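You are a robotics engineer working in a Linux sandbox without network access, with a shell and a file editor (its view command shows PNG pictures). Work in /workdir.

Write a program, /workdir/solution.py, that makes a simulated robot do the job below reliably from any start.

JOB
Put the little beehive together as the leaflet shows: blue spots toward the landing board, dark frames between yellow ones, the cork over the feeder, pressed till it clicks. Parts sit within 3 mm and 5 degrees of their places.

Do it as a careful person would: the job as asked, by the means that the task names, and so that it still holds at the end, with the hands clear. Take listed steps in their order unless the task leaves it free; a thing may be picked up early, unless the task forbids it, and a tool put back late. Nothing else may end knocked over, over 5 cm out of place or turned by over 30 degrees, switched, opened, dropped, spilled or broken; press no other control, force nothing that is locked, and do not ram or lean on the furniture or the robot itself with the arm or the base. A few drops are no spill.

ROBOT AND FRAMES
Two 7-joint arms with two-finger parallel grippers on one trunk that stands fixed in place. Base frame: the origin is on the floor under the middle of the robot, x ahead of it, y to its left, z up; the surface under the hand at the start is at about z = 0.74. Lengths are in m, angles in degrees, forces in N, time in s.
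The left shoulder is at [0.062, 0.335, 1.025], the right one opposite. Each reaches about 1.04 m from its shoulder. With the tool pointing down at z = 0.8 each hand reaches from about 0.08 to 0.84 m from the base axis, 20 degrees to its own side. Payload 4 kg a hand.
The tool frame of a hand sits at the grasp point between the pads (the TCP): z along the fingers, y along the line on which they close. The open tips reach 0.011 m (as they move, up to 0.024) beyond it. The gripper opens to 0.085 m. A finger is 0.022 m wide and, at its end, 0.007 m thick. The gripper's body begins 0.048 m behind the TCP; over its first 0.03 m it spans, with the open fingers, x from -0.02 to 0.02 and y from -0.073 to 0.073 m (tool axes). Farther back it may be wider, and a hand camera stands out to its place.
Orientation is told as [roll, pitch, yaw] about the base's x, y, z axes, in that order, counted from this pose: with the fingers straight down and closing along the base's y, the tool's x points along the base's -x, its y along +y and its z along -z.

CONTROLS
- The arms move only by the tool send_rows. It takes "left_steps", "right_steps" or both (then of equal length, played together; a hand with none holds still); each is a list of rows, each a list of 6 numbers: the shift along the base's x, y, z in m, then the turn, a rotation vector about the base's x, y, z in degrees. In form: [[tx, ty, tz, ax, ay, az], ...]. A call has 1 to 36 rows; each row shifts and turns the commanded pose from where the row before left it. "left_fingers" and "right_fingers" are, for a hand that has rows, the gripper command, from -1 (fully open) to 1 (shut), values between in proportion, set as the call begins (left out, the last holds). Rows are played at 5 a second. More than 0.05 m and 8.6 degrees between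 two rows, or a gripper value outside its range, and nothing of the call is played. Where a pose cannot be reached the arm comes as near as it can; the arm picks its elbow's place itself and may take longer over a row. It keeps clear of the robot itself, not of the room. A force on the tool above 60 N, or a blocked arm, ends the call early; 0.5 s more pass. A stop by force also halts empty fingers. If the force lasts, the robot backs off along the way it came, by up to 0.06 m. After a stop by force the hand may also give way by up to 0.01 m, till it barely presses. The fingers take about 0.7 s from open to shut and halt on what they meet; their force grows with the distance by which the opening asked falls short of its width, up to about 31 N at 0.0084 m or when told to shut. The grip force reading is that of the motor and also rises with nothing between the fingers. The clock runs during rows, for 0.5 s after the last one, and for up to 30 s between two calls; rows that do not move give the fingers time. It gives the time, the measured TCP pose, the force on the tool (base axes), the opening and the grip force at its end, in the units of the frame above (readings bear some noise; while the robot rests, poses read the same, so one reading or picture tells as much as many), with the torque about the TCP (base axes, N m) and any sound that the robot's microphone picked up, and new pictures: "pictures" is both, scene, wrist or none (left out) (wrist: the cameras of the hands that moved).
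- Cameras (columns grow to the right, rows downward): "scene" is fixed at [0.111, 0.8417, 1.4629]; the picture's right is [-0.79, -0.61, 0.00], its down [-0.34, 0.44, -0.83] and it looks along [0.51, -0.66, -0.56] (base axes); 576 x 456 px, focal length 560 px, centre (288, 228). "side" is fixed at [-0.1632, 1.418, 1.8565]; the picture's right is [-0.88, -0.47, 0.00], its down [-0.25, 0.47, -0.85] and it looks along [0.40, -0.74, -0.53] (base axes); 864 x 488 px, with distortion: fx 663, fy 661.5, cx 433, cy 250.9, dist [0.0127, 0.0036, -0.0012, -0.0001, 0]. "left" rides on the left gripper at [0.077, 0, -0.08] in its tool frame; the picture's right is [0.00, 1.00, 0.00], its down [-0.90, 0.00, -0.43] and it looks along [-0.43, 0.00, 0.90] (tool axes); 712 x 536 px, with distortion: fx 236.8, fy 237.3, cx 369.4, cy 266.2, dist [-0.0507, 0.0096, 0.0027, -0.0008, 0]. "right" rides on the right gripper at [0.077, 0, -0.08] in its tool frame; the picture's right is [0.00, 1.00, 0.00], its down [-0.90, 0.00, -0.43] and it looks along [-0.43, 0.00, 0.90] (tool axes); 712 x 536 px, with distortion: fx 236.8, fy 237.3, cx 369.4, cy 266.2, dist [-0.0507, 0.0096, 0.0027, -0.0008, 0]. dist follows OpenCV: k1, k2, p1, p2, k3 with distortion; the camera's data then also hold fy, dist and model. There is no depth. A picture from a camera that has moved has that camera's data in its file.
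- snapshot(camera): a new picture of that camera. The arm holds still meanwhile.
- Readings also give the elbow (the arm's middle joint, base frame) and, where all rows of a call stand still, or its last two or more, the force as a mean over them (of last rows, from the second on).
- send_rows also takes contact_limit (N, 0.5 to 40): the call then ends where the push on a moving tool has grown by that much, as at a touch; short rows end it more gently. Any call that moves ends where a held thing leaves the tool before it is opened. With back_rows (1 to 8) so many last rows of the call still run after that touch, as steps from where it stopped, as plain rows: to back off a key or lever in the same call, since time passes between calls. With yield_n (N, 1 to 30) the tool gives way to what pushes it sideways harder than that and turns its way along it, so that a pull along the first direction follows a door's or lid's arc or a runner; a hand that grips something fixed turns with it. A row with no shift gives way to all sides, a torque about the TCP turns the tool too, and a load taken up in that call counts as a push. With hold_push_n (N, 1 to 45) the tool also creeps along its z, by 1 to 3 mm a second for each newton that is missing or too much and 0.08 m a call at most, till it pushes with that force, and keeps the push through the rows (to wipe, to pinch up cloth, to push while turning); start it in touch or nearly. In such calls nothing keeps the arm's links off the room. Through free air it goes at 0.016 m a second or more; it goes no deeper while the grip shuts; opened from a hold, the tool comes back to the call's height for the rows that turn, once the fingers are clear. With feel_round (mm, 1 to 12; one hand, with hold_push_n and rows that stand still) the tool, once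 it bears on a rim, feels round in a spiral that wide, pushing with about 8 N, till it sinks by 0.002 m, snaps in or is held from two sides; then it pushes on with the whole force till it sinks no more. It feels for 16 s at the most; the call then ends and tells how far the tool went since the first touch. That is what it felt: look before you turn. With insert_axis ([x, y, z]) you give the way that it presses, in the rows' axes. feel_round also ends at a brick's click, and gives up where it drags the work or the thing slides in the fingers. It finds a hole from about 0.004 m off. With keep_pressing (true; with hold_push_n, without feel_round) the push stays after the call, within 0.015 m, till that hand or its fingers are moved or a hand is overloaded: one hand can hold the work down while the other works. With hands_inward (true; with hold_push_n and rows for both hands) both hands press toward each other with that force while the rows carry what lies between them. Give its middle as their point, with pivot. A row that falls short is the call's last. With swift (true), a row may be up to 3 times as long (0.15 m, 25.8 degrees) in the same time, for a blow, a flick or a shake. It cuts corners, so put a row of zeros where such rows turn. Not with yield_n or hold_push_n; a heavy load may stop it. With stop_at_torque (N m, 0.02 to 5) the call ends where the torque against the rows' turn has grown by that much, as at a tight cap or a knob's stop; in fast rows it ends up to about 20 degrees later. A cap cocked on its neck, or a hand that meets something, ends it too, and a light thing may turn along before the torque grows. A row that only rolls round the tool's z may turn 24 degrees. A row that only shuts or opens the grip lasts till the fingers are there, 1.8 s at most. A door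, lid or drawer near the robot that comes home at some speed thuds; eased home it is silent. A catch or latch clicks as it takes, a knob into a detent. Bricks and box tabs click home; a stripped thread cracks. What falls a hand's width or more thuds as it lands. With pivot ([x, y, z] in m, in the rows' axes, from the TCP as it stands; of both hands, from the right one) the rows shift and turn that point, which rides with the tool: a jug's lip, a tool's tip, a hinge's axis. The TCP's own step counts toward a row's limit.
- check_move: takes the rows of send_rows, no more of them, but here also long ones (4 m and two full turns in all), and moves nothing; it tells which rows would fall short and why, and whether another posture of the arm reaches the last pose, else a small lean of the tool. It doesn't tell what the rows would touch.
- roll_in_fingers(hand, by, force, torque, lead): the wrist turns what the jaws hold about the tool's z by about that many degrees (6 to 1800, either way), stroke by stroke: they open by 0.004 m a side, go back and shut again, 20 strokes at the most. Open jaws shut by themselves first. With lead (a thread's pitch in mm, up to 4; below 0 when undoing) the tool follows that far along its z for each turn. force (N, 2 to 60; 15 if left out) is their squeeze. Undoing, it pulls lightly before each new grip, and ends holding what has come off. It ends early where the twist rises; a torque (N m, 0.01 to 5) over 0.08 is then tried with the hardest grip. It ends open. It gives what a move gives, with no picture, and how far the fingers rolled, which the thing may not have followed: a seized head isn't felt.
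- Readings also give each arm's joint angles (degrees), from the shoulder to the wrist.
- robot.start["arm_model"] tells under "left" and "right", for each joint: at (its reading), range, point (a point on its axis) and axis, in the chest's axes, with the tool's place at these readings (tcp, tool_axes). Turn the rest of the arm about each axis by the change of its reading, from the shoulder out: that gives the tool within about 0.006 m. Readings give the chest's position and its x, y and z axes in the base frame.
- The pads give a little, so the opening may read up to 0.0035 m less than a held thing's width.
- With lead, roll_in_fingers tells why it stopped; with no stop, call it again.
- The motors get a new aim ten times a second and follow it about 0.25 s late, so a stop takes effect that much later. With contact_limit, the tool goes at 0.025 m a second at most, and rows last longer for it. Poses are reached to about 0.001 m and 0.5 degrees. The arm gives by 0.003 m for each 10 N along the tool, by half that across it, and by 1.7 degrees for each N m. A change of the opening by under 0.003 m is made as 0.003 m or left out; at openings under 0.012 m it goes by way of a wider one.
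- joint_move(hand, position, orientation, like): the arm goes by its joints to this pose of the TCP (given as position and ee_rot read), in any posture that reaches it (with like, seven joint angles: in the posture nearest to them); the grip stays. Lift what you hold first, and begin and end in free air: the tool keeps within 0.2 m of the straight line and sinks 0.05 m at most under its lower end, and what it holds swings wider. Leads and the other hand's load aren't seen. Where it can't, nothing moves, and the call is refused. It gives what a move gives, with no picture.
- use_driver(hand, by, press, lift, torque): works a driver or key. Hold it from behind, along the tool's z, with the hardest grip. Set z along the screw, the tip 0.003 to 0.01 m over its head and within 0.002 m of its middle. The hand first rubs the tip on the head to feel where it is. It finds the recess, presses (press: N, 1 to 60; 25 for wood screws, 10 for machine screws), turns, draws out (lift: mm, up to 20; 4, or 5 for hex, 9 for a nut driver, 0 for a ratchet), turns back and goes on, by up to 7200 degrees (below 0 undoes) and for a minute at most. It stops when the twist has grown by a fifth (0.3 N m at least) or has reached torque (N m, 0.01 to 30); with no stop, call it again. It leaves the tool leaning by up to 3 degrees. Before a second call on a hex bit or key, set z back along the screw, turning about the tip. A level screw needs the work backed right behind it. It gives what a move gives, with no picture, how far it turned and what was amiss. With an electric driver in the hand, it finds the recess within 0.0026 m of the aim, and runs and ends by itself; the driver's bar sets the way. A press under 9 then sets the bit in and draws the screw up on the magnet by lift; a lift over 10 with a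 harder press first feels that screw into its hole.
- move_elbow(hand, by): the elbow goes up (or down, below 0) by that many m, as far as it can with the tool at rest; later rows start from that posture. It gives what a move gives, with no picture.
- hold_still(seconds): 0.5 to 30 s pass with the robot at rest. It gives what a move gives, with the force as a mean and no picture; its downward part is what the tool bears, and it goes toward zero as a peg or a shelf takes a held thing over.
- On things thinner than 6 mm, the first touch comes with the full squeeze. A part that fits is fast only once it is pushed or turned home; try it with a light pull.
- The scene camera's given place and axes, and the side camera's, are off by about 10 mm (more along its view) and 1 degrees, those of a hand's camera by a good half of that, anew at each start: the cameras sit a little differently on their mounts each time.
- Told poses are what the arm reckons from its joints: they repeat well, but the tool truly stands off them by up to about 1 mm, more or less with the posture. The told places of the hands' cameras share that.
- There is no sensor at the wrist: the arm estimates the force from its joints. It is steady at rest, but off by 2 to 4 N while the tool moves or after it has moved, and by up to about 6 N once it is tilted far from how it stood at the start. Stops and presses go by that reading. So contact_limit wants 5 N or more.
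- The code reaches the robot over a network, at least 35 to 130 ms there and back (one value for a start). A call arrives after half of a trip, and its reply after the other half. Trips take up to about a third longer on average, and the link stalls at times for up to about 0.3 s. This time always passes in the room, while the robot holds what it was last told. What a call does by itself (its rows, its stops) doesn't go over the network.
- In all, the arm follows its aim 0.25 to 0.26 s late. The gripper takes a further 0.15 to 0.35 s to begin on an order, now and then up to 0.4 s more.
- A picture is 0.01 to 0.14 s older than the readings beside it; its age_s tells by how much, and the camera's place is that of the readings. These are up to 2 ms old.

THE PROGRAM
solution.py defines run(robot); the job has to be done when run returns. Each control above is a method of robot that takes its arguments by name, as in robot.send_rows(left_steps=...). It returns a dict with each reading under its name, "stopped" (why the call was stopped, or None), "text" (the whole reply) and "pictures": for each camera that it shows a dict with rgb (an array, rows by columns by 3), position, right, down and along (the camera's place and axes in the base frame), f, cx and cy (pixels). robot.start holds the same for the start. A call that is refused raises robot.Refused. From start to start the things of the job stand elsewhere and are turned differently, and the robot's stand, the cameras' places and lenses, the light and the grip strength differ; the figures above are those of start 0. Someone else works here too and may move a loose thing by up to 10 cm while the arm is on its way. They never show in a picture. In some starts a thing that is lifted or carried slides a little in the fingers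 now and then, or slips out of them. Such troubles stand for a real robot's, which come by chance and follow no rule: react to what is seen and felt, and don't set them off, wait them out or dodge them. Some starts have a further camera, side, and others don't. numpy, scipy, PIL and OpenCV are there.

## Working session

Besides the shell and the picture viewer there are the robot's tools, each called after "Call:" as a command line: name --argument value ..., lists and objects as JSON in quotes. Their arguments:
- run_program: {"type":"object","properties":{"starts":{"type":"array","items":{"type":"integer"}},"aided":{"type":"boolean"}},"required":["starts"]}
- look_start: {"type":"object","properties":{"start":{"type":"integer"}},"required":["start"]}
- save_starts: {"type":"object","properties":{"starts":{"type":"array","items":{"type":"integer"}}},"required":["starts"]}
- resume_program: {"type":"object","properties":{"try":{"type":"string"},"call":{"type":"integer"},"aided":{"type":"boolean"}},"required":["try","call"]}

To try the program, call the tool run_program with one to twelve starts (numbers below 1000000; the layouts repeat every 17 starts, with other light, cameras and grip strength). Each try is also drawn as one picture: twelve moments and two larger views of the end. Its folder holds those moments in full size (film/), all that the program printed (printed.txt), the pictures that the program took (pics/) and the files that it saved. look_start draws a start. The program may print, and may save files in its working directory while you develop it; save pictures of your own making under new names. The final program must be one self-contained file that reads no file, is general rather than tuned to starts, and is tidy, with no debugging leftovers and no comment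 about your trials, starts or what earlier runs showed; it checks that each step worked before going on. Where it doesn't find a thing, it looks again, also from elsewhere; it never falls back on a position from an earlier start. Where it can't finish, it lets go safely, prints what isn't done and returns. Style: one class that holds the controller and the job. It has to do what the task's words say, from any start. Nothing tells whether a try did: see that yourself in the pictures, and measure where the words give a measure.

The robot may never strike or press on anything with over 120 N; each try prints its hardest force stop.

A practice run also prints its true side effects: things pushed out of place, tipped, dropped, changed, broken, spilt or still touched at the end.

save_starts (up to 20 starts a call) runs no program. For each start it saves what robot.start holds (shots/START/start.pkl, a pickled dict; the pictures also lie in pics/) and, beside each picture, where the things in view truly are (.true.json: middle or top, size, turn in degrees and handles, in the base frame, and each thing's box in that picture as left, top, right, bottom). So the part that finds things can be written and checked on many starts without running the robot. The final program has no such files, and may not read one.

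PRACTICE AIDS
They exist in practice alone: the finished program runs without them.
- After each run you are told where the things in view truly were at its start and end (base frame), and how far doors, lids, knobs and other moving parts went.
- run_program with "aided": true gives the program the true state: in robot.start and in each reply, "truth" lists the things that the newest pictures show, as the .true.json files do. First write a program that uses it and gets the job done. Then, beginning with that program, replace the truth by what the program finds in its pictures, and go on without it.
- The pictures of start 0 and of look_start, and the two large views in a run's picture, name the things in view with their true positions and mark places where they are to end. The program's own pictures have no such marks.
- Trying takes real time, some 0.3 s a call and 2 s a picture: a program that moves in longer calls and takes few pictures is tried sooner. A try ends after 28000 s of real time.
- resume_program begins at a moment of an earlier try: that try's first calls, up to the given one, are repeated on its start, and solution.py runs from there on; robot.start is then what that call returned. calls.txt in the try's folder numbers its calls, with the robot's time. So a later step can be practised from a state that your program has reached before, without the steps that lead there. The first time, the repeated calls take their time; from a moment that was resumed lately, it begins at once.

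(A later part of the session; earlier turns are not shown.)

View /workdir/v.png

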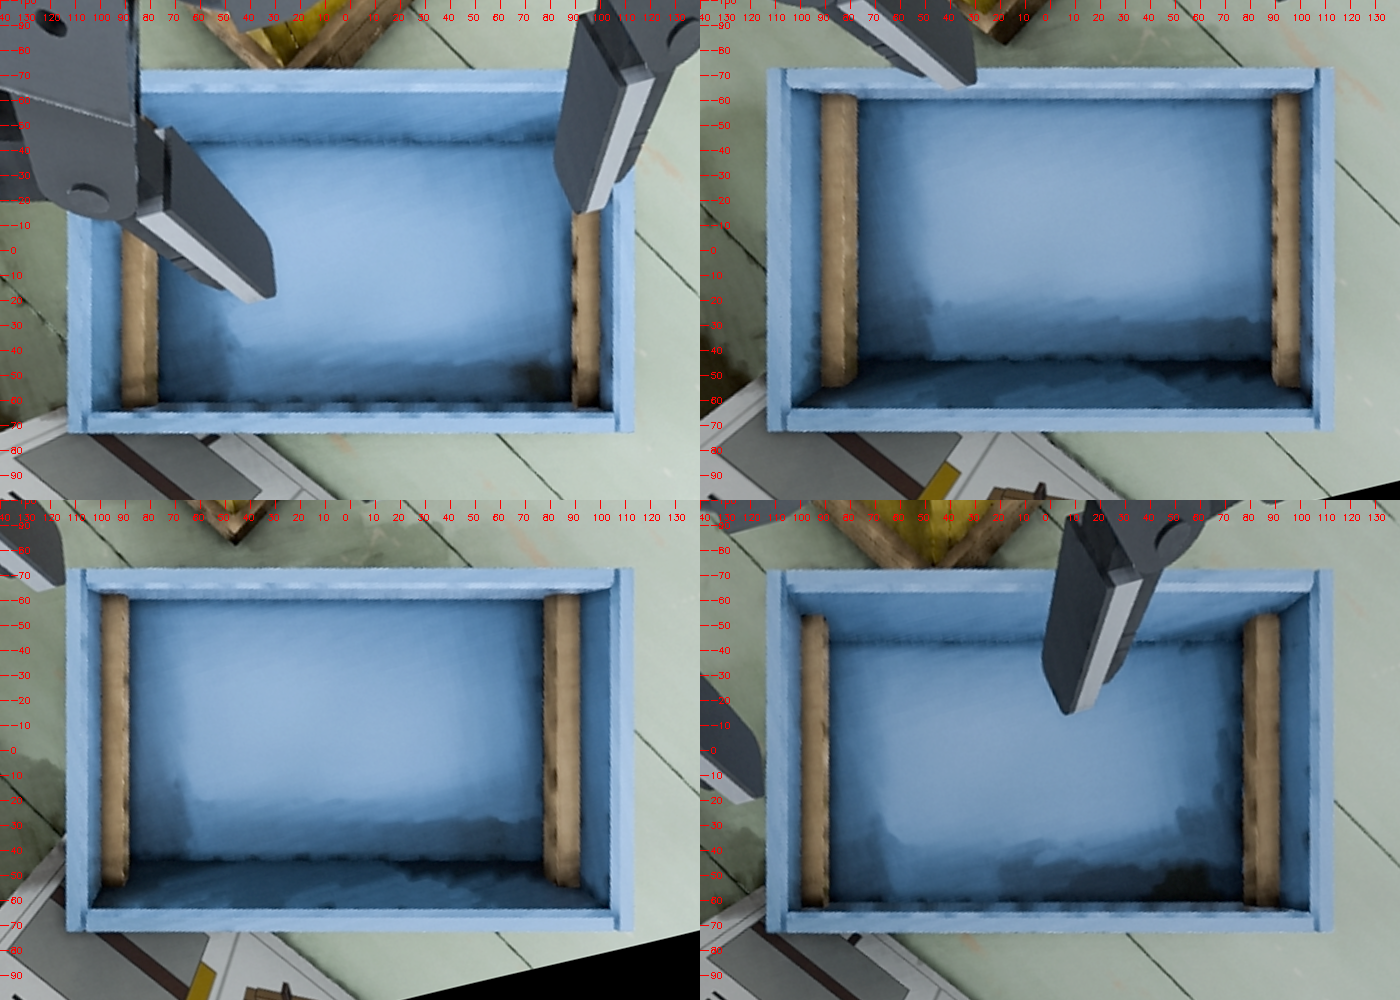

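```bash
cd /workdir; ls; wc -l src/*.py; cat build.sh; cat ed.py
```

```text
__pycache__
build.sh
clouds.pkl
dev.py
devrun.py
e1.py
e2.py
e3.py
e4.py
e5.py
e6.py
e7.py
ed.py
fits.pkl
hive.py
inj.json
inj_count
kin.py
kit.py
lay.py
layouts.txt
lg.sh
lib0.py
m1.py
m2.pkl
m2.py
m3.py
m4.py
m5.pkl
m5.py
meas.py
o1.txt
o2.txt
pics
res.json
runs
same.pkl
sheet.py
shots
sm.sh
sol_drop.py
sol_full.py
sol_inj.py
sol_res.py
solution.py
src
src_bak1
src_bak2
src_bak3
start0
t3.py
t4.py
t5.py
t6.py
t7.py
t8.py
t9.py
t_bias.py
t_blue.py
t_chk.py
t_col.py
t_col2.py
t_comb.py
t_cork.py
t_drag.py
t_drag2.py
t_fake.py
t_find.py
t_g.py
t_held.py
t_lay.py
t_plan.py
t_rack.py
t_rep.py
t_res.py
t_resc.py
t_ring.py
t_room.py
t_same.py
t_slides.py
t_st.py
t_st2.py
t_study.py
t_tr.py
t_v.py
t_why.py
t_z.py
v.png
   368 src/a_head.py
   476 src/b_vision.py
   150 src/c_move.py
   131 src/d_look.py
   210 src/e_handle.py
    70 src/f_room.py
   359 src/g_lost.py
   220 src/h_job.py
     4 src/z_tail.py
  1988 total
#!/bin/sh
cd /workdir; cat src/[a-z]_*.py > hive.py
def sub(f,a,b,n=1):
    f='src/'+f if not f.startswith(('/','dev','t_')) else f
    s=open(f).read(); assert s.count(a)==n,(f,a,s.count(a)); open(f,'w').write(s.replace(a,b))
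def block(f,start,end,new):
    f='src/'+f; s=open(f).read(); a=s.index(start); b=s.index(end,a+1) if end else len(s); open(f,'w').write(s[:a]+new+s[b:])
```

```bash
cd /workdir; cat src/a_head.py src/b_vision.py
```

```text
"""Put the little beehive together with two arms and their hand cameras.

The parts are known as sets of blocks and edges. They are found by colour and
measured by their edges, on the table and in the fingers. Poses are 4 x 4
matrices. A hand's frame has its origin at the TCP and, with the fingers
pointing down, the axes of the base.
"""
from functools import cache
from itertools import product
from types import SimpleNamespace as Record

import cv2
import numpy as np
from scipy.ndimage import binary_fill_holes, distance_transform_edt
from scipy.optimize import least_squares
from scipy.spatial import KDTree
from scipy.spatial.transform import Rotation

MM = 0.001
TABLE_HEIGHT = 0.74
HANDS = ('left', 'right')
SHOULDERS = {'left': np.array([0.06, 0.335, 1.025]), 'right': np.array([0.06, -0.335, 1.025])}
UPPER_ARM, FOREARM, WRIST_TO_TCP = 0.4208, 0.3144, 0.3095
FULL_OPENING = 0.085
EASY_JOINTS = np.array([(-60, -20, -1, 42, -50, 35, -100), (65, 80, 1, 125, 50, 95, 100)])
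JOINT_LIMITS = np.array([(-90, -45, -2, 20, -100, 15, -155), (80, 100, 2, 142, 100, 113, 155)])
STILL = [0.0] * 6
MAP_CORNER, MAP_CELL, MAP_SIZE = np.array([0.1, -0.8]), 0.002, (500, 850)
NEAR_ROWS = 225

# Middle and tolerance of log(red / green), log(blue / green) and log(brightness),
# all counted from the colour of the table top.
COLOURS = {
    'table': ((0.00, 0.00, -0.15), (0.05, 0.07, 0.60)),
    'wood': ((0.26, -0.13, -0.15), (0.09, 0.09, 0.35)),
    'cream': ((0.19, -0.28, 0.12), (0.07, 0.15, 0.25)),
    'yellow': ((0.28, -0.60, -0.05), (0.10, 0.35, 0.35)),
    'brown': ((0.29, -0.02, -0.65), (0.15, 0.17, 0.60)),
    'green': ((-0.60, -0.28, -0.70), (0.42, 0.25, 1.40)),
    'metal': ((0.07, 0.13, 0.05), (0.06, 0.07, 0.55)),
    'mesh': ((0.03, 0.17, -0.58), (0.07, 0.07, 0.35)),
    'black': ((0.20, -0.10, -2.20), (0.60, 0.60, 1.20)),
}


def pose_of(x=0.0, y=0.0, z=0.0, roll=0.0, pitch=0.0, yaw=0.0):
    pose = np.eye(4)
    pose[:3, :3] = Rotation.from_euler('xyz', [roll, pitch, yaw], degrees=True).as_matrix()
    pose[:3, 3] = x, y, z
    return pose


def numbers_of(pose):
    """x, y, z, roll, pitch and yaw: the reverse of pose_of."""
    return np.r_[pose[:3, 3], Rotation.from_matrix(pose[:3, :3]).as_euler('xyz', degrees=True)]


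def nudge(step):
    """The pose for a shift and a rotation vector in radians."""
    pose = pose_of(*step[:3])
    pose[:3, :3] = Rotation.from_rotvec(step[3:]).as_matrix()
    return pose


def step_of(pose):
    """The reverse of nudge."""
    return np.r_[pose[:3, 3], Rotation.from_matrix(pose[:3, :3]).as_rotvec()]


def nudged(pose, pivot, step):
    """The pose after a step that is told in the frame of the pivot."""
    return pivot @ nudge(step) @ inverse(pivot) @ pose


def yaw_of(pose):
    return np.degrees(np.arctan2(pose[1, 0], pose[0, 0]))


def level(pose, height):
    return pose_of(pose[0, 3], pose[1, 3], height, yaw=yaw_of(pose))


def wrapped(degrees):
    return (degrees + 180) % 360 - 180


def shifted(pose, offset):
    moved = pose.copy()
    moved[:3, 3] += offset
    return moved


def raised(pose, height):
    return shifted(pose, [0, 0, height])


def backed(pose, distance):
    """A hand's pose, drawn back along its fingers."""
    return pose @ pose_of(z=distance)


def tilt(pose):
    return np.degrees(np.arccos(np.clip(pose[2, 2], -1, 1)))


def inverse(pose):
    return np.linalg.inv(pose)


def carry(pose, points):
    """Points of a frame, told in the frame that its pose is given in."""
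    return points @ pose[:3, :3].T + pose[:3, 3]


def apart(one, other):
    """Distance in m and angle in degrees between two poses."""
    turn = Rotation.from_matrix(one[:3, :3].T @ other[:3, :3]).magnitude()
    return np.linalg.norm(one[:3, 3] - other[:3, 3]), np.degrees(turn)


def grid(*axes):
    return np.stack(np.meshgrid(*axes, indexing='ij'), -1).reshape(-1, len(axes))


def inside(points, boxes, margin=0.0):
    """For each point and each box (low and high end on each axis): is it within?"""
    points = points[:, None]
    return ((points > boxes[..., 0] - margin) & (points < boxes[..., 1] + margin)).all(-1)


def hidden(points, eye, boxes):
    """Which points have one of the boxes between them and the eye?"""
    way = eye - points
    way = np.where(abs(way) < 1e-9, 1e-9, way)[:, None]
    low = (boxes[..., 0] + 0.4 * MM - points[:, None]) / way
    high = (boxes[..., 1] - 0.4 * MM - points[:, None]) / way
    enter, leave = np.minimum(low, high).max(-1), np.maximum(low, high).min(-1)
    return ((leave > np.maximum(enter, 0)) & (enter < 1)).any(1)


def shell(boxes, spacing):
    """Points all over the faces of the boxes."""
    found = []
    for box in boxes:
        points = grid(*(np.linspace(low, high, int((high - low) / spacing) + 2) for low, high in box))
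        found.append(points[~inside(points, box[None], -1e-6)[:, 0]])
    return np.concatenate(found)


def outline(x0, x1, y0, y1, z):
    return [(x0, y0, z), (x1, y0, z), (x1, y1, z), (x0, y1, z), (x0, y0, z)]


def skirt(x, y0, y1, z0, z1):
    """The lower and the upright edges of a block."""
    return [outline(-x, x, y0, y1, z0)] + [[(side * x, y, z0), (side * x, y, z1)] for side in (-1, 1) for y in (y0, y1)]


def circle(x, radius, z, count=24):
    return [(x + radius * np.cos(a), radius * np.sin(a), z) for a in np.linspace(0, 2 * np.pi, count + 1)]


def walls(outer_x, outer_y, inner_x, inner_y, z0, z1, colour):
    return [(-outer_x, outer_x, -outer_y, -inner_y, z0, z1, colour),
            (-outer_x, outer_x, inner_y, outer_y, z0, z1, colour),
            (-outer_x, -inner_x, -inner_y, inner_y, z0, z1, colour),
            (inner_x, outer_x, -inner_y, inner_y, z0, z1, colour)]


def traced(lines):
    """Points along chains of corners, and the direction at each."""
    points, tangents = [], []
    for line in lines:
        for start, end in zip(np.array(line) * MM, np.array(line[1:]) * MM):
            length = np.linalg.norm(end - start)
            count = max(1, 20 // len(line), int(length / (3.5 * MM)))
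            points.append(start + np.outer(np.arange(count) + 0.5, end - start) / count)
            tangents += [(end - start) / length] * count
    tangents = np.array(tangents)
    return Record(points=np.concatenate(points), tangents=tangents, lengthwise=abs(tangents[:, 0]) > 0.7)


def shape(blocks, lines, low_lines=(), holds=(), turns=(0,)):
    """A part's model from measures in mm.

    blocks: x0, x1, y0, y1, z0, z1 and the colour from above.
    lines: chains of corners along the sharp edges that show from above.
    low_lines: its other edges.
    holds: x, y, height of the finger tips, yaw, width, opening and cost.
    turns: the yaws that leave it looking the same.
    """
    boxes = np.array([block[:6] for block in blocks], float).reshape(-1, 3, 2) * MM
    spots, colours, weights = [], [], []
    for box, block in zip(boxes, blocks):
        if block[6] is None:
            continue
        counts = np.clip((box[:2, 1] - box[:2, 0]) / (7 * MM), 1, 12).astype(int)
        sides = [low + (high - low) * (np.arange(n) + 0.5) / n for (low, high), n in zip(box, counts)]
        top = grid(*sides, [box[2, 1]])
        top = top[~hidden(top, np.array([0, 0, 100.0]), boxes)]
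        spots.append(top)
        colours += [block[6]] * len(top)
        weights += [1 / np.sqrt(len(top))] * len(top) if len(top) else []
    (x0, y0), (x1, y1) = boxes[:, :2, 0].min(0) - 5 * MM, boxes[:, :2, 1].max(0) + 5 * MM
    rim = grid(np.linspace(x0, x1, 9), np.linspace(y0, y1, 9), [spots[0][0, 2]])
    rim = rim[np.isin(rim[:, 0], (x0, x1)) | np.isin(rim[:, 1], (y0, y1))]
    return Record(boxes=boxes, rim=rim, edges=traced(lines), all_edges=traced([*lines, *low_lines]),
                  spots=np.concatenate(spots), colours=np.array(colours), weights=np.array(weights) / sum(weights),
                  shell=shell(boxes, 12 * MM), middle=(boxes[..., 0].min(0) + boxes[..., 1].max(0)) / 2,
                  holds=holds, turns=turns)


def insert(half, colour, tab_colour, lower, openings=(), marks=()):
    """A thing that hangs by the ends of its top bar; z counts from the bar's underside."""
    thick, wide, depth = lower
    ends = [[(-x, side * y, z), (x, side * y, z)]
            for x, y, z in ((2, 57, 8), (2, 15.9, 22), (2.5, 16.3, 8.5)) for side in (-1, 1)]
    return shape([(-half, half, -57, 57, 0, 8.5, colour), (-4, 4, -16, 16, 8.5, 22, tab_colour),
                  (-thick, thick, -wide, wide, -depth, 0, None)],
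                 [outline(-half, half, -57, 57, 8.5), outline(-3.9, 3.9, -15.7, 15.7, 22), *ends, *openings],
                 [*skirt(half, -57, 57, 0, 8.5), *skirt(3.9, -16, 16, 8.5, 22), *skirt(thick, -wide, wide, -depth, 0), *marks],
                 [(0, 0, 10, 90, 8, 26, 0), (0, 0, 10, 90, 8, 16, 2)], (0, 180))


COMB = [[(x, -40, 0), (x, -40, -62), (x, 40, -62), (x, 40, 0)] for x in (-9, 9)]
SHAPES = {
    'floor': shape(
        [(-111, 111, -70, 70, 14, 27, 'wood'), (-92, 92, -51, 51, 27, 32, 'wood'),
         (-75, 75, -38, 38, 30, 32.5, 'mesh'), (-148, -111, -45, 45, 21, 27, 'cream'),
         (-111, -78, -70, 70, 0, 15, None), (78, 111, -70, 70, 0, 15, None), (-78, 78, 58, 70, 0, 15, None)],
        [outline(-111, 111, -70, 70, 27), outline(-74.8, 74.8, -37.8, 37.8, 32.5),
         [(-111, -45, 27), (-148, -45, 27), (-148, 45, 27), (-111, 45, 27)]],
        holds=[(-5, 0, 33.5, yaw, 30, 30, 0) for yaw in (0, 90)]),
    'slide': shape(
        [(-75, 75, -70, 56, 0, 6.5, 'metal'), (-82, 82, -78, -70, 0, 18, 'wood'),
         (-7, 7, -104, -78, 0, 23.5, 'brown')],
        [[(-75, -64, 6.5), (-75, 48, 6.5)], [(75, -64, 6.5), (75, 48, 6.5)], [(-66, 56, 6.5), (66, 56, 6.5)],
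         outline(-81.8, 81.8, -77.9, -70.2, 17.8), outline(-6.5, 6.5, -103.5, -78.5, 23.5)],
        skirt(81.8, -77.9, -70.2, 0, 17.8),
        [(0, -92.5, 4, 90, 14, 36, 0)]),
    'body': shape(
        walls(105, 64, 93, 58, 0, 103, 'cream')
        + [(-93, 93, -58, -52, 0, 74, None), (-93, 93, 52, 58, 0, 74, None)],
        [outline(-104.9, 104.9, -63.9, 63.9, 103), outline(-93.1, 93.1, -58.1, 58.1, 103)],
        skirt(105, -64, 64, 0, 103),
        [(0, y, 85, 0, 6, 30, 0) for y in (-61, 61)] + [(x, 0, 74, 90, 12, 36, 1) for x in (-99, 99)]),
    'rack': shape(
        [(-136, 136, y, y + 12, 64, 76, 'wood') for y in (-64, 52)]
        + [(x, x + 12, -64, 64, 0, 76, 'wood') for x in (-148, 136)]
        + [(x, x + 18, -30, 30, 0, 4, None) for x in (-136, 118)],
        [outline(-147.8, 147.8, -63.9, 63.9, 76), outline(-136.1, 136.1, -52.2, 52.2, 76)], turns=(0, 180)),
    'feeder': insert(16, 'green', 'green', (15, 49.5, 66), [outline(-13, 13, y, y + 27.6, 8.5) for y in (18, -45.6)]),
    'excluder': insert(5, 'metal', 'metal', (2, 50.5, 66)),
    'honey frame': insert(10, 'yellow', 'wood', (9.5, 46, 68), marks=COMB),
    'brood frame': insert(10, 'brown', 'wood', (9.5, 46, 68), marks=COMB),
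    'cover': shape(
        [(-105, 105, -64, 64, 6, 14, 'wood'), (-92, 92, -57, 57, 0, 6, None),
         (-44, 24, -8, 8, 14, 30, 'brown'), (64, 80, -8, 8, 12, 14.5, 'black')],
        [outline(-105, 105, -64, 64, 14), circle(72, 12, 14), outline(-44, 23.7, -7.5, 7.5, 30)],
        [*skirt(105, -64, 64, 6, 14), outline(-92, 92, -57, 57, 0), circle(72, 12, 0)],
        [(0, 0, 16, 0, 16, 40, 0), (-10, 0, 16, 90, 68, 85, 3)]),
    'cork': shape(
        [(-13.5, 13.5, -7, 7, 8, 23.3, 'wood'), (-7, 7, -13.5, 13.5, 8, 23.3, 'wood'),
         (-10.5, 10.5, -10.5, 10.5, 8, 23.3, None), (-8, 8, -8, 8, 0, 8, None)],
        [circle(0, 14.8, 23.2), circle(0, 14.9, 8.3)],
        [circle(0, 11, 0)],
        [(0, 0, 11, yaw, 30, 50, 0) for yaw in range(0, 180, 30)], tuple(range(0, 360, 30))),
    'roof': shape(
        [(-113.5, 113.5, -72.5, 72.5, 0, 36, None), (-118, 118, -78, 78, 36, 38, None),
         (-118, 118, -60, 60, 38, 43, 'metal'), (-118, 118, -40, 40, 43, 49, 'metal'),
         (-118, 118, -22, 22, 49, 54.5, None), (-116, 116, -9, 9, 54.5, 75, 'brown')],
        [[(-118, -10, 58), (-118, -78.2, 37.6), (118, -78.2, 37.6), (118, -10, 58)],
         [(-118, 10, 58), (-118, 78.2, 37.6), (118, 78.2, 37.6), (118, 10, 58)],
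         outline(-115.4, 115.4, -7.6, 7.6, 75)],
        skirt(113.5, -72.5, 72.5, 0, 36),
        [(0, 0, 61, 0, 18, 42, 0)], (0, 180)),
}


def tip_depth(gap):
    """How far the finger tips reach beyond the TCP."""
    return 0.024 - 0.013 * ((gap - 0.013) / 0.072) ** 2


def hand_boxes(gap):
    """The gripper at an opening; the last three are the wrist and what it carries."""
    half, tip = gap / 2 / MM, -tip_depth(gap) / MM
    knuckle = 53 + half / 2
    side = [(-11, 11, half, half + 7.5, tip, tip + 14), (-11, 11, half, half + 10, tip + 14, tip + 37),
            (-15, 15, half, half + 22, tip + 27, tip + 50),
            (-20, 20, half, (half + 22 + knuckle) / 2, tip + 40, 50), (-20, 20, 0, knuckle, 40, 80)]
    other_side = [(x0, x1, -y1, -y0, z0, z1) for x0, x1, y0, y1, z0, z1 in side]
    wrist = [(-38, 54, -40, 40, 70, 130), (-46, 46, -46, 46, 130, 300), (-90, -38, -24, 24, 72, 130)]
    return np.array(side + other_side + wrist, float).reshape(-1, 3, 2) * MM


@cache
def hand_shell(gap):
    return shell(hand_boxes(gap), 9 * MM)


def posture(hand, poses):
    """The arm's joint angles for each pose, with the elbow straight above the line from shoulder to wrist."""
    poses = np.reshape(poses, (-1, 4, 4))
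    side = 1 if hand == 'left' else -1
    reach = poses[:, :3, 3] + WRIST_TO_TCP * poses[:, :3, 2] - SHOULDERS[hand]
    heading = np.arctan2(reach[:, 1], reach[:, 0])
    bend = ((reach ** 2).sum(1) - UPPER_ARM ** 2 - FOREARM ** 2) / (2 * UPPER_ARM * FOREARM)
    elbow = np.arccos(np.clip(bend, -1, 1))
    shoulder = (np.arctan2(np.hypot(reach[:, 0], reach[:, 1]), reach[:, 2])
                - np.arctan2(FOREARM * np.sin(elbow), UPPER_ARM + FOREARM * np.cos(elbow)))
    forearm = Rotation.from_euler('ZY', np.c_[heading, shoulder + elbow]).inv().as_matrix()
    wrist = forearm @ poses[:, :3, :3] * [1, -1, -1]
    return np.degrees(np.c_[-side * heading, shoulder, 0 * heading, elbow,
                            side * np.arctan2(wrist[:, 1, 2], wrist[:, 0, 2]), np.arccos(wrist[:, 2, 2]),
                            side * np.arctan2(wrist[:, 2, 1], -wrist[:, 2, 0])])


def strain(hand, poses):
    """0 for poses that the arm takes with ease, more near its limits and infinite beyond them."""
    joints = posture(hand, poses)
    over = np.maximum((EASY_JOINTS[0] - joints) / (EASY_JOINTS[0] - JOINT_LIMITS[0]),
                      (joints - EASY_JOINTS[1]) / (JOINT_LIMITS[1] - EASY_JOINTS[1])).clip(0)
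    return np.where(over.max(1) < 1, 6 * (over ** 2).sum(1), np.inf)


def between(start, end, stride):
    """Poses from one set of six numbers to another, at most a stride apart and easing in and out."""
    change = end - start
    count = int(np.ceil(max(np.linalg.norm(change[:3]) / stride, np.linalg.norm(change[3:]) / (180 * stride))))
    shares = np.r_[(np.arange(count) + 0.5) / max(count, 1), 1] if count > 1 else [1]
< truncated lines 332-601 >
....float32(0.3))
        rows, columns = len(xs) - 2 * border, len(ys) - 2 * border
        scores = np.zeros((len(yaws), rows, columns), np.float32)
        for score, yaw in zip(scores, yaws):
            corners = np.round(carry(pose_of(yaw=yaw), spots)[:, :2] / cell).astype(int) + border
            for (i, j), height, colour, weight in zip(corners, spots[:, 2], colours, weights):
                score += weight * layers[height, colour][i:i + rows, j:j + columns]
        guesses = []
        while len(guesses) < 4 and scores.max() > 0.3:
            k, i, j = np.unravel_index(scores.argmax(), scores.shape)
            guesses.append(pose_of(xs[i + border], ys[j + border], around[2], yaw=yaws[k]))
            similar = abs(wrapped((yaws - yaws[k]) * len(model.turns))) <= 15 * len(model.turns)
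            scores[similar, max(i - 3, 0):i + 4, max(j - 3, 0):j + 4] = 0
        return guesses

    # Edges

    def edge_profiles(self, picture, name, pose, pivot, doubt, reach):
        """The picture's contrast across those edges of a part that can be seen, up to reach pixels to each side."""
        edges = shape_of(name).all_edges if doubt.askew else shape_of(name).edges
        points = carry(pose, edges.points)
        seen = self.in_view(picture, points, {**self.poses, name: pose})
        if seen.sum() < 8:
            return None
        points = points[seen]
        pixels = project(picture, points)[0]
        slopes = np.stack([project(picture, points + step)[0] - pixels for step in np.eye(3) * 1e-4], -1) / 1e-4
        along = np.einsum('nij,nj->ni', slopes, edges.tangents[seen] @ pose[:3, :3].T)
        along /= np.linalg.norm(along, axis=1, keepdims=True)
        across = np.c_[along[:, 1], -along[:, 0]]
        slopes = np.einsum('ni,nij->nj', across, slopes)
        levers = np.c_[slopes @ pivot[:3, :3], np.cross(points - pivot[:3, 3], slopes) @ pivot[:3, :3]]
        offsets = np.arange(-2 * reach - 3, 2 * reach + 4) / 2
        line = pixels[:, None] + offsets[:, None] * across[:, None]
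        strip = sum(sample(picture.image, line + side * along[:, None]) for side in (-1.5, -0.5, 0.5, 1.5)) / 4
        contrast = np.linalg.norm(strip[:, 2:] - strip[:, :-2], axis=2) / np.exp(self.table_tints[picture.hand][2])
        peaks = (contrast[:, 1:-1] >= contrast[:, :-2]) & (contrast[:, 1:-1] > contrast[:, 2:])
        return Record(seen=seen, lengthwise=edges.lengthwise[seen], pixels=pixels, levers=levers, contrast=contrast,
                      offsets=offsets[2:-2], strength=peaks * np.clip(contrast[:, 1:-1] / 0.15 - 0.15, 0, 1))

    def vote(self, picture, name, pose, pivot, doubt):
        """The steps, within a doubt, after which most edges of a part meet edges of the picture."""
        probe = self.edge_profiles(picture, name, pose, pivot, doubt, 1)
        if probe is None:
            return []
        effect = probe.levers * doubt.moves
        sizes = np.percentile(abs(effect), 75, axis=0)
        counts = np.minimum(np.ceil(sizes / 1.2), 9).astype(int)
        tries = grid(*(np.arange(-count, count + 1) / max(count, 1) for count in counts))
        reach = int(min(abs(effect).sum(1).max(), 60)) + 1
        strength = self.edge_profiles(picture, name, pose, pivot, doubt, reach).strength
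        blur = max(1.2, 1.1 * (sizes / np.maximum(counts, 1)).max())
        support = cv2.GaussianBlur(strength, (2 * int(3 * blur) + 1, 1), blur) * np.sqrt(2 * np.pi) * blur
        thinned = np.arange(0, len(effect), 1 + len(effect) // 200)
        shifts = (tries @ effect[thinned].T).astype(np.float32)
        columns = np.clip((2 * (shifts + reach) + 1.5).astype(int), 0, support.shape[1] - 1)
        scores = np.minimum(support, 1)[thinned, columns].mean(1) - 0.01 * (tries ** 2).sum(1)
        steps = []
        for _ in range(doubt.starts):
            steps.append(tries[scores.argmax()] * doubt.moves)
            scores[((shifts - shifts[scores.argmax()]) ** 2).mean(1) < blur ** 2] = -1
        return steps

    def edge_matches(self, picture, name, pose, pivot, doubt, reach):
        """The nearest edge of the picture for each edge point: how far off it is, and whether there is one."""
        edges = self.edge_profiles(picture, name, pose, pivot, doubt, reach)
        if edges is not None:
            score = edges.strength * np.exp(-(edges.offsets / reach) ** 2)
            best = score.argmax(1)
            before, peak, after = (edges.contrast[np.arange(len(score)), best + k] for k in range(3))
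            edges.errors = edges.offsets[best] + 0.25 * (before - after) / np.minimum(before - 2 * peak + after, -1e-6)
            edges.found = score.max(1) > 0.02
        return edges

    def refine(self, pictures, name, start, pivot, doubt):
        """Fit a part's edges to the nearest ones of some pictures, and grade from 0 to 1 how well they meet."""
        total, pose = np.zeros(6), start
        for reach in (3, 2, 2):
            views = [self.edge_matches(picture, name, pose, pivot, doubt, reach) for picture in pictures]
            if not any(views):
                return Record(pose=start, grade=0.0, seen=0.0, met=0.0)
            seen, lengthwise, found, errors, levers = (np.concatenate([getattr(view, key) for view in views if view])
                                                       for key in ('seen', 'lengthwise', 'found', 'errors', 'levers'))
            step = np.zeros(6)
            for _ in range(4):
                weights = found / (1 + ((errors - levers @ step) / (0.25 * reach)) ** 2)
                knowledge = levers.T @ (levers * weights[:, None]) + np.diag(doubt.slack ** -2)
                step = np.linalg.solve(knowledge, levers.T @ (weights * errors) - total / doubt.slack ** 2)
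            total += step
            pose = nudged(start, pivot, total)
        met = found & (abs(errors - levers @ step) < np.maximum(0.8, 0.5 * MM * np.linalg.norm(levers[:, :3], axis=1)))
        weakest = min(met[group].mean() if group.sum() >= 3 else 0 for group in (lengthwise, ~lengthwise))
        return Record(pose=pose, grade=(weakest + met.mean()) / 2, seen=seen.mean(), met=met.mean(),
                      covariance=inverse(knowledge))

    def measure(self, picture, name, guess, doubt, pivot=None):
        """The best fit of a part near a guess. The doubt is told in the frame of the pivot, or else of the part."""
        pivot = guess if pivot is None else pivot
        steps = [np.zeros(6)] + self.vote(picture, name, guess, pivot, doubt)
        fits = [self.refine([picture], name, nudged(guess, pivot, step), pivot, doubt) for step in steps]
        return max(fits, key=lambda fit: fit.grade - np.dot(apart(fit.pose, guess), (0.01 / MM, 0.015)) / 2)

    def compare(self, pictures, name, guess, doubt):
        """The fit of a part near a guess that suits all the pictures best."""
        starts = [guess] + [self.measure(picture, name, guess, doubt).pose for picture in pictures]
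        return max((self.refine(pictures, name, start, start, doubt) for start in starts), key=lambda fit: fit.grade)

    def search(self, picture, name, around, radii, doubt):
        """Measurements of a part at its likeliest places in a region, the best first."""
        fits = [self.measure(picture, name, guess, doubt) for guess in self.colour_guesses(picture, name, around, radii)]
        for fit in fits:
            fit.grade *= min(1, self.colour_match(picture, name, fit.pose) / 0.6)
        twins = [pose for other, pose in self.poses.items() if other != name and shape_of(other) is shape_of(name)]
        found = []
        for fit in sorted(fits, key=lambda fit: -fit.grade * fit.seen ** 0.3):
            if fit.grade > 0.6 and fit.seen > 0.35 and all(apart(fit.pose, twin)[0] > 0.02 for twin in twins):
                found.append(fit)
                twins.append(fit.pose)
        return found

    # The survey

    def survey_pictures(self, hand, offset):
        """Take pictures of a hand's half of the table from several sides."""
        side = 1 if hand == 'left' else -1
        pictures = []
        for x, y, z, pitch, twist in SURVEY_VIEWS:
            heading = np.degrees(np.arctan2(side * y - SHOULDERS[hand][1], x - SHOULDERS[hand][0]))
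            self.go(hand, shifted(pose_of(x, side * y, z, 0, pitch, heading + 180 + twist), offset), FULL_OPENING)
            pictures.append(self.photograph(hand))
        return pictures

    def agree(self, name, fits, height):
        """Set a part's pose to that of its measurements which the others bear out best, if any do."""
        def support(fit):
            offs = [apart(fit.pose, nearest_turn(name, other.pose, fit.pose)) for other in fits]
            return [(other.grade - 0.6) * other.seen / (1 + distance / (4 * MM) + angle / 3)
                    for other, (distance, angle) in zip(fits, offs) if distance < 0.03 and angle < 8]

        fits = [fit for fit in fits if fit.grade > 0.6 and fit.seen > 0.35]
        best = max(fits, key=lambda fit: sum(support(fit)), default=None)
        if best and len(support(best)) >= 2:
            self.poses[name] = level(best.pose, height)

    def find(self, pictures, names, around, radii, doubt):
        for name in names:
            if name not in self.poses:
                fits = [fit for picture in pictures for fit in self.search(picture, name, around, radii, doubt)[:2]]
                self.agree(name, fits, around[2])

    def calibrate(self, pictures):
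        """Find how the cameras truly sit on the hands, from parts seen from several sides."""
        names = [name for name in self.poses if name != 'cork' and name not in INSERTS]
        sightings = []
        for picture in pictures:
            for number, name in enumerate(names):
                fit = self.measure(picture, name, self.poses[name], UNSURE)
                if fit.grade > 0.7 and fit.seen > 0.4:
                    covariance = fit.covariance + np.diag(spread(0.3, 0.3, 0.3, 0.08, 0.08, 0.08) ** 2)
                    sightings.append((picture, number, inverse(picture.eye) @ fit.pose,
                                      inverse(np.linalg.cholesky(covariance))))

        def unpack(values):
            mounts = {hand: self.mounts[hand] @ nudge(values[6 * k:6 * k + 6]) for k, hand in enumerate(HANDS)}
            steps = values[13:].reshape(-1, 3)
            return mounts, [self.poses[name] @ nudge([x, y, values[12], 0, 0, turn])
                            for name, (x, y, turn) in zip(names, steps)]

        def misfit(values):
            mounts, poses = unpack(values)
            errors = [weight @ step_of(inverse(poses[number]) @ picture.at @ mounts[picture.hand] @ seen)
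                      for picture, number, seen, weight in sightings]
            table_error = (self.table + values[12] - TABLE_HEIGHT) / (0.3 * MM)
            return np.r_[np.ravel(errors), values[:12] / np.tile(spread(10, 10, 10, 1, 1, 1), 2), table_error]

        values = least_squares(misfit, np.zeros(13 + 3 * len(names)), loss='soft_l1', x_scale=MM).x
        values = least_squares(misfit, values, loss='cauchy', f_scale=1.5, x_scale=MM).x
        self.mounts, poses = unpack(values)
        self.poses.update(zip(names, poses))
        self.table += values[12]
        for picture in pictures:
            picture.eye = picture.at @ self.mounts[picture.hand]

    def blue_end(self, picture, pose):
        """Above 0 where a picture shows the body's blue spots at the front of this pose, below 0 at its back."""
        evidence = 0
        for sign, turned in ((1, pose), (-1, pose @ pose_of(yaw=180))):
            points = carry(turned, BLUE_SPOTS)
            seen = self.in_view(picture, points, {**self.poses, 'body': turned})
            pixels = project(picture, points)[0]
            tall = np.linalg.norm(project(picture, points + [0, 0, 0.012])[0] - pixels, axis=1) > 2.5
            found = sample(picture.tints, pixels[None])[0] - self.table_tints[picture.hand]
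            evidence += sign * np.clip(3 * (found[:, 1] - found[:, 0]), -1, 1)[seen & tall].sum()
        return evidence

    def map_table(self, pictures):
        """Mark the table top: where it was seen bare or a part stands on it, and the gaps between on the near side."""
        points, votes = map_points(self.table), np.zeros(MAP_SIZE)
        for picture in pictures:
            pixels, within = project(picture, points)
            alike = sample(self.likeness(picture, 'table'), pixels.reshape(*MAP_SIZE, 2))
            votes += within.reshape(MAP_SIZE) & (alike > 0.6)
        known = ((votes >= 2) | (self.part_heights(self.poses) > 0)).astype(np.uint8)
        for operation, size in ((cv2.MORPH_OPEN, 3), (cv2.MORPH_CLOSE, 21)):
            known = cv2.morphologyEx(known, operation, np.ones((size, size), np.uint8))
        patches = cv2.connectedComponents(known)[1]
        known = (patches == patches[cells(self.poses['floor'][:3, 3])]).astype(np.uint8)
        cv2.fillConvexPoly(known[:NEAR_ROWS], cv2.convexHull(cv2.findNonZero(known)), 1)
        self.bare_table = binary_fill_holes(known)

    def study(self, pictures):
        """Find the parts and calibrate the cameras. Returns the names of what is missing."""
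        middle, radii = np.array([0.58, 0.05, self.table]), (0.34, 0.7)
        self.find(pictures, LOOSE_PARTS[:-1], middle, radii, UNSURE)
        if 'floor' not in self.poses:
            return ['floor']
        self.calibrate(pictures)
        self.calibrate(pictures)
        middle[2] = self.table
        self.find(pictures, ['feeder'], middle + [0, 0, RAIL_HEIGHT], radii, SOUGHT)
        if 'feeder' in self.poses:
            self.find(pictures, INSERTS, self.poses['feeder'][:3, 3], (0.22, 0.22), SOUGHT)
        if 'rack' not in self.poses and all(name in self.poses for name in INSERTS):
            rack = self.poses['feeder'] @ pose_of(z=-RAIL_HEIGHT)
            rack[:2, 3] = np.mean([self.poses[name][:2, 3] for name in INSERTS], axis=0)
            self.rack_places = [self.poses[name] for name in INSERTS]
            self.agree('rack', [self.measure(picture, 'rack', rack, RESTING) for picture in pictures], self.table)
        self.find(pictures, LOOSE_PARTS, middle, radii, SOUGHT)
        if 'body' in self.poses:
            evidence = sum(self.blue_end(picture, self.poses['body']) for picture in pictures)
            self.poses['body'] = self.poses['body'] @ pose_of(yaw=180 * (evidence < 0))
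            if abs(evidence) < 1.5:
                del self.poses['body']
        self.map_table(pictures)
        return [name for name in ('rack',) + LOOSE_PARTS + INSERTS if name not in self.poses]

    def survey(self):
        for hand in HANDS:
            self.park(hand, afresh=True)
        for offset in SURVEY_OFFSETS:
            missing = self.study(self.survey_pictures('right', offset) + self.survey_pictures('left', offset))
            if not missing:
                return
        raise Trouble('not found: ' + ', '.join(missing))
```

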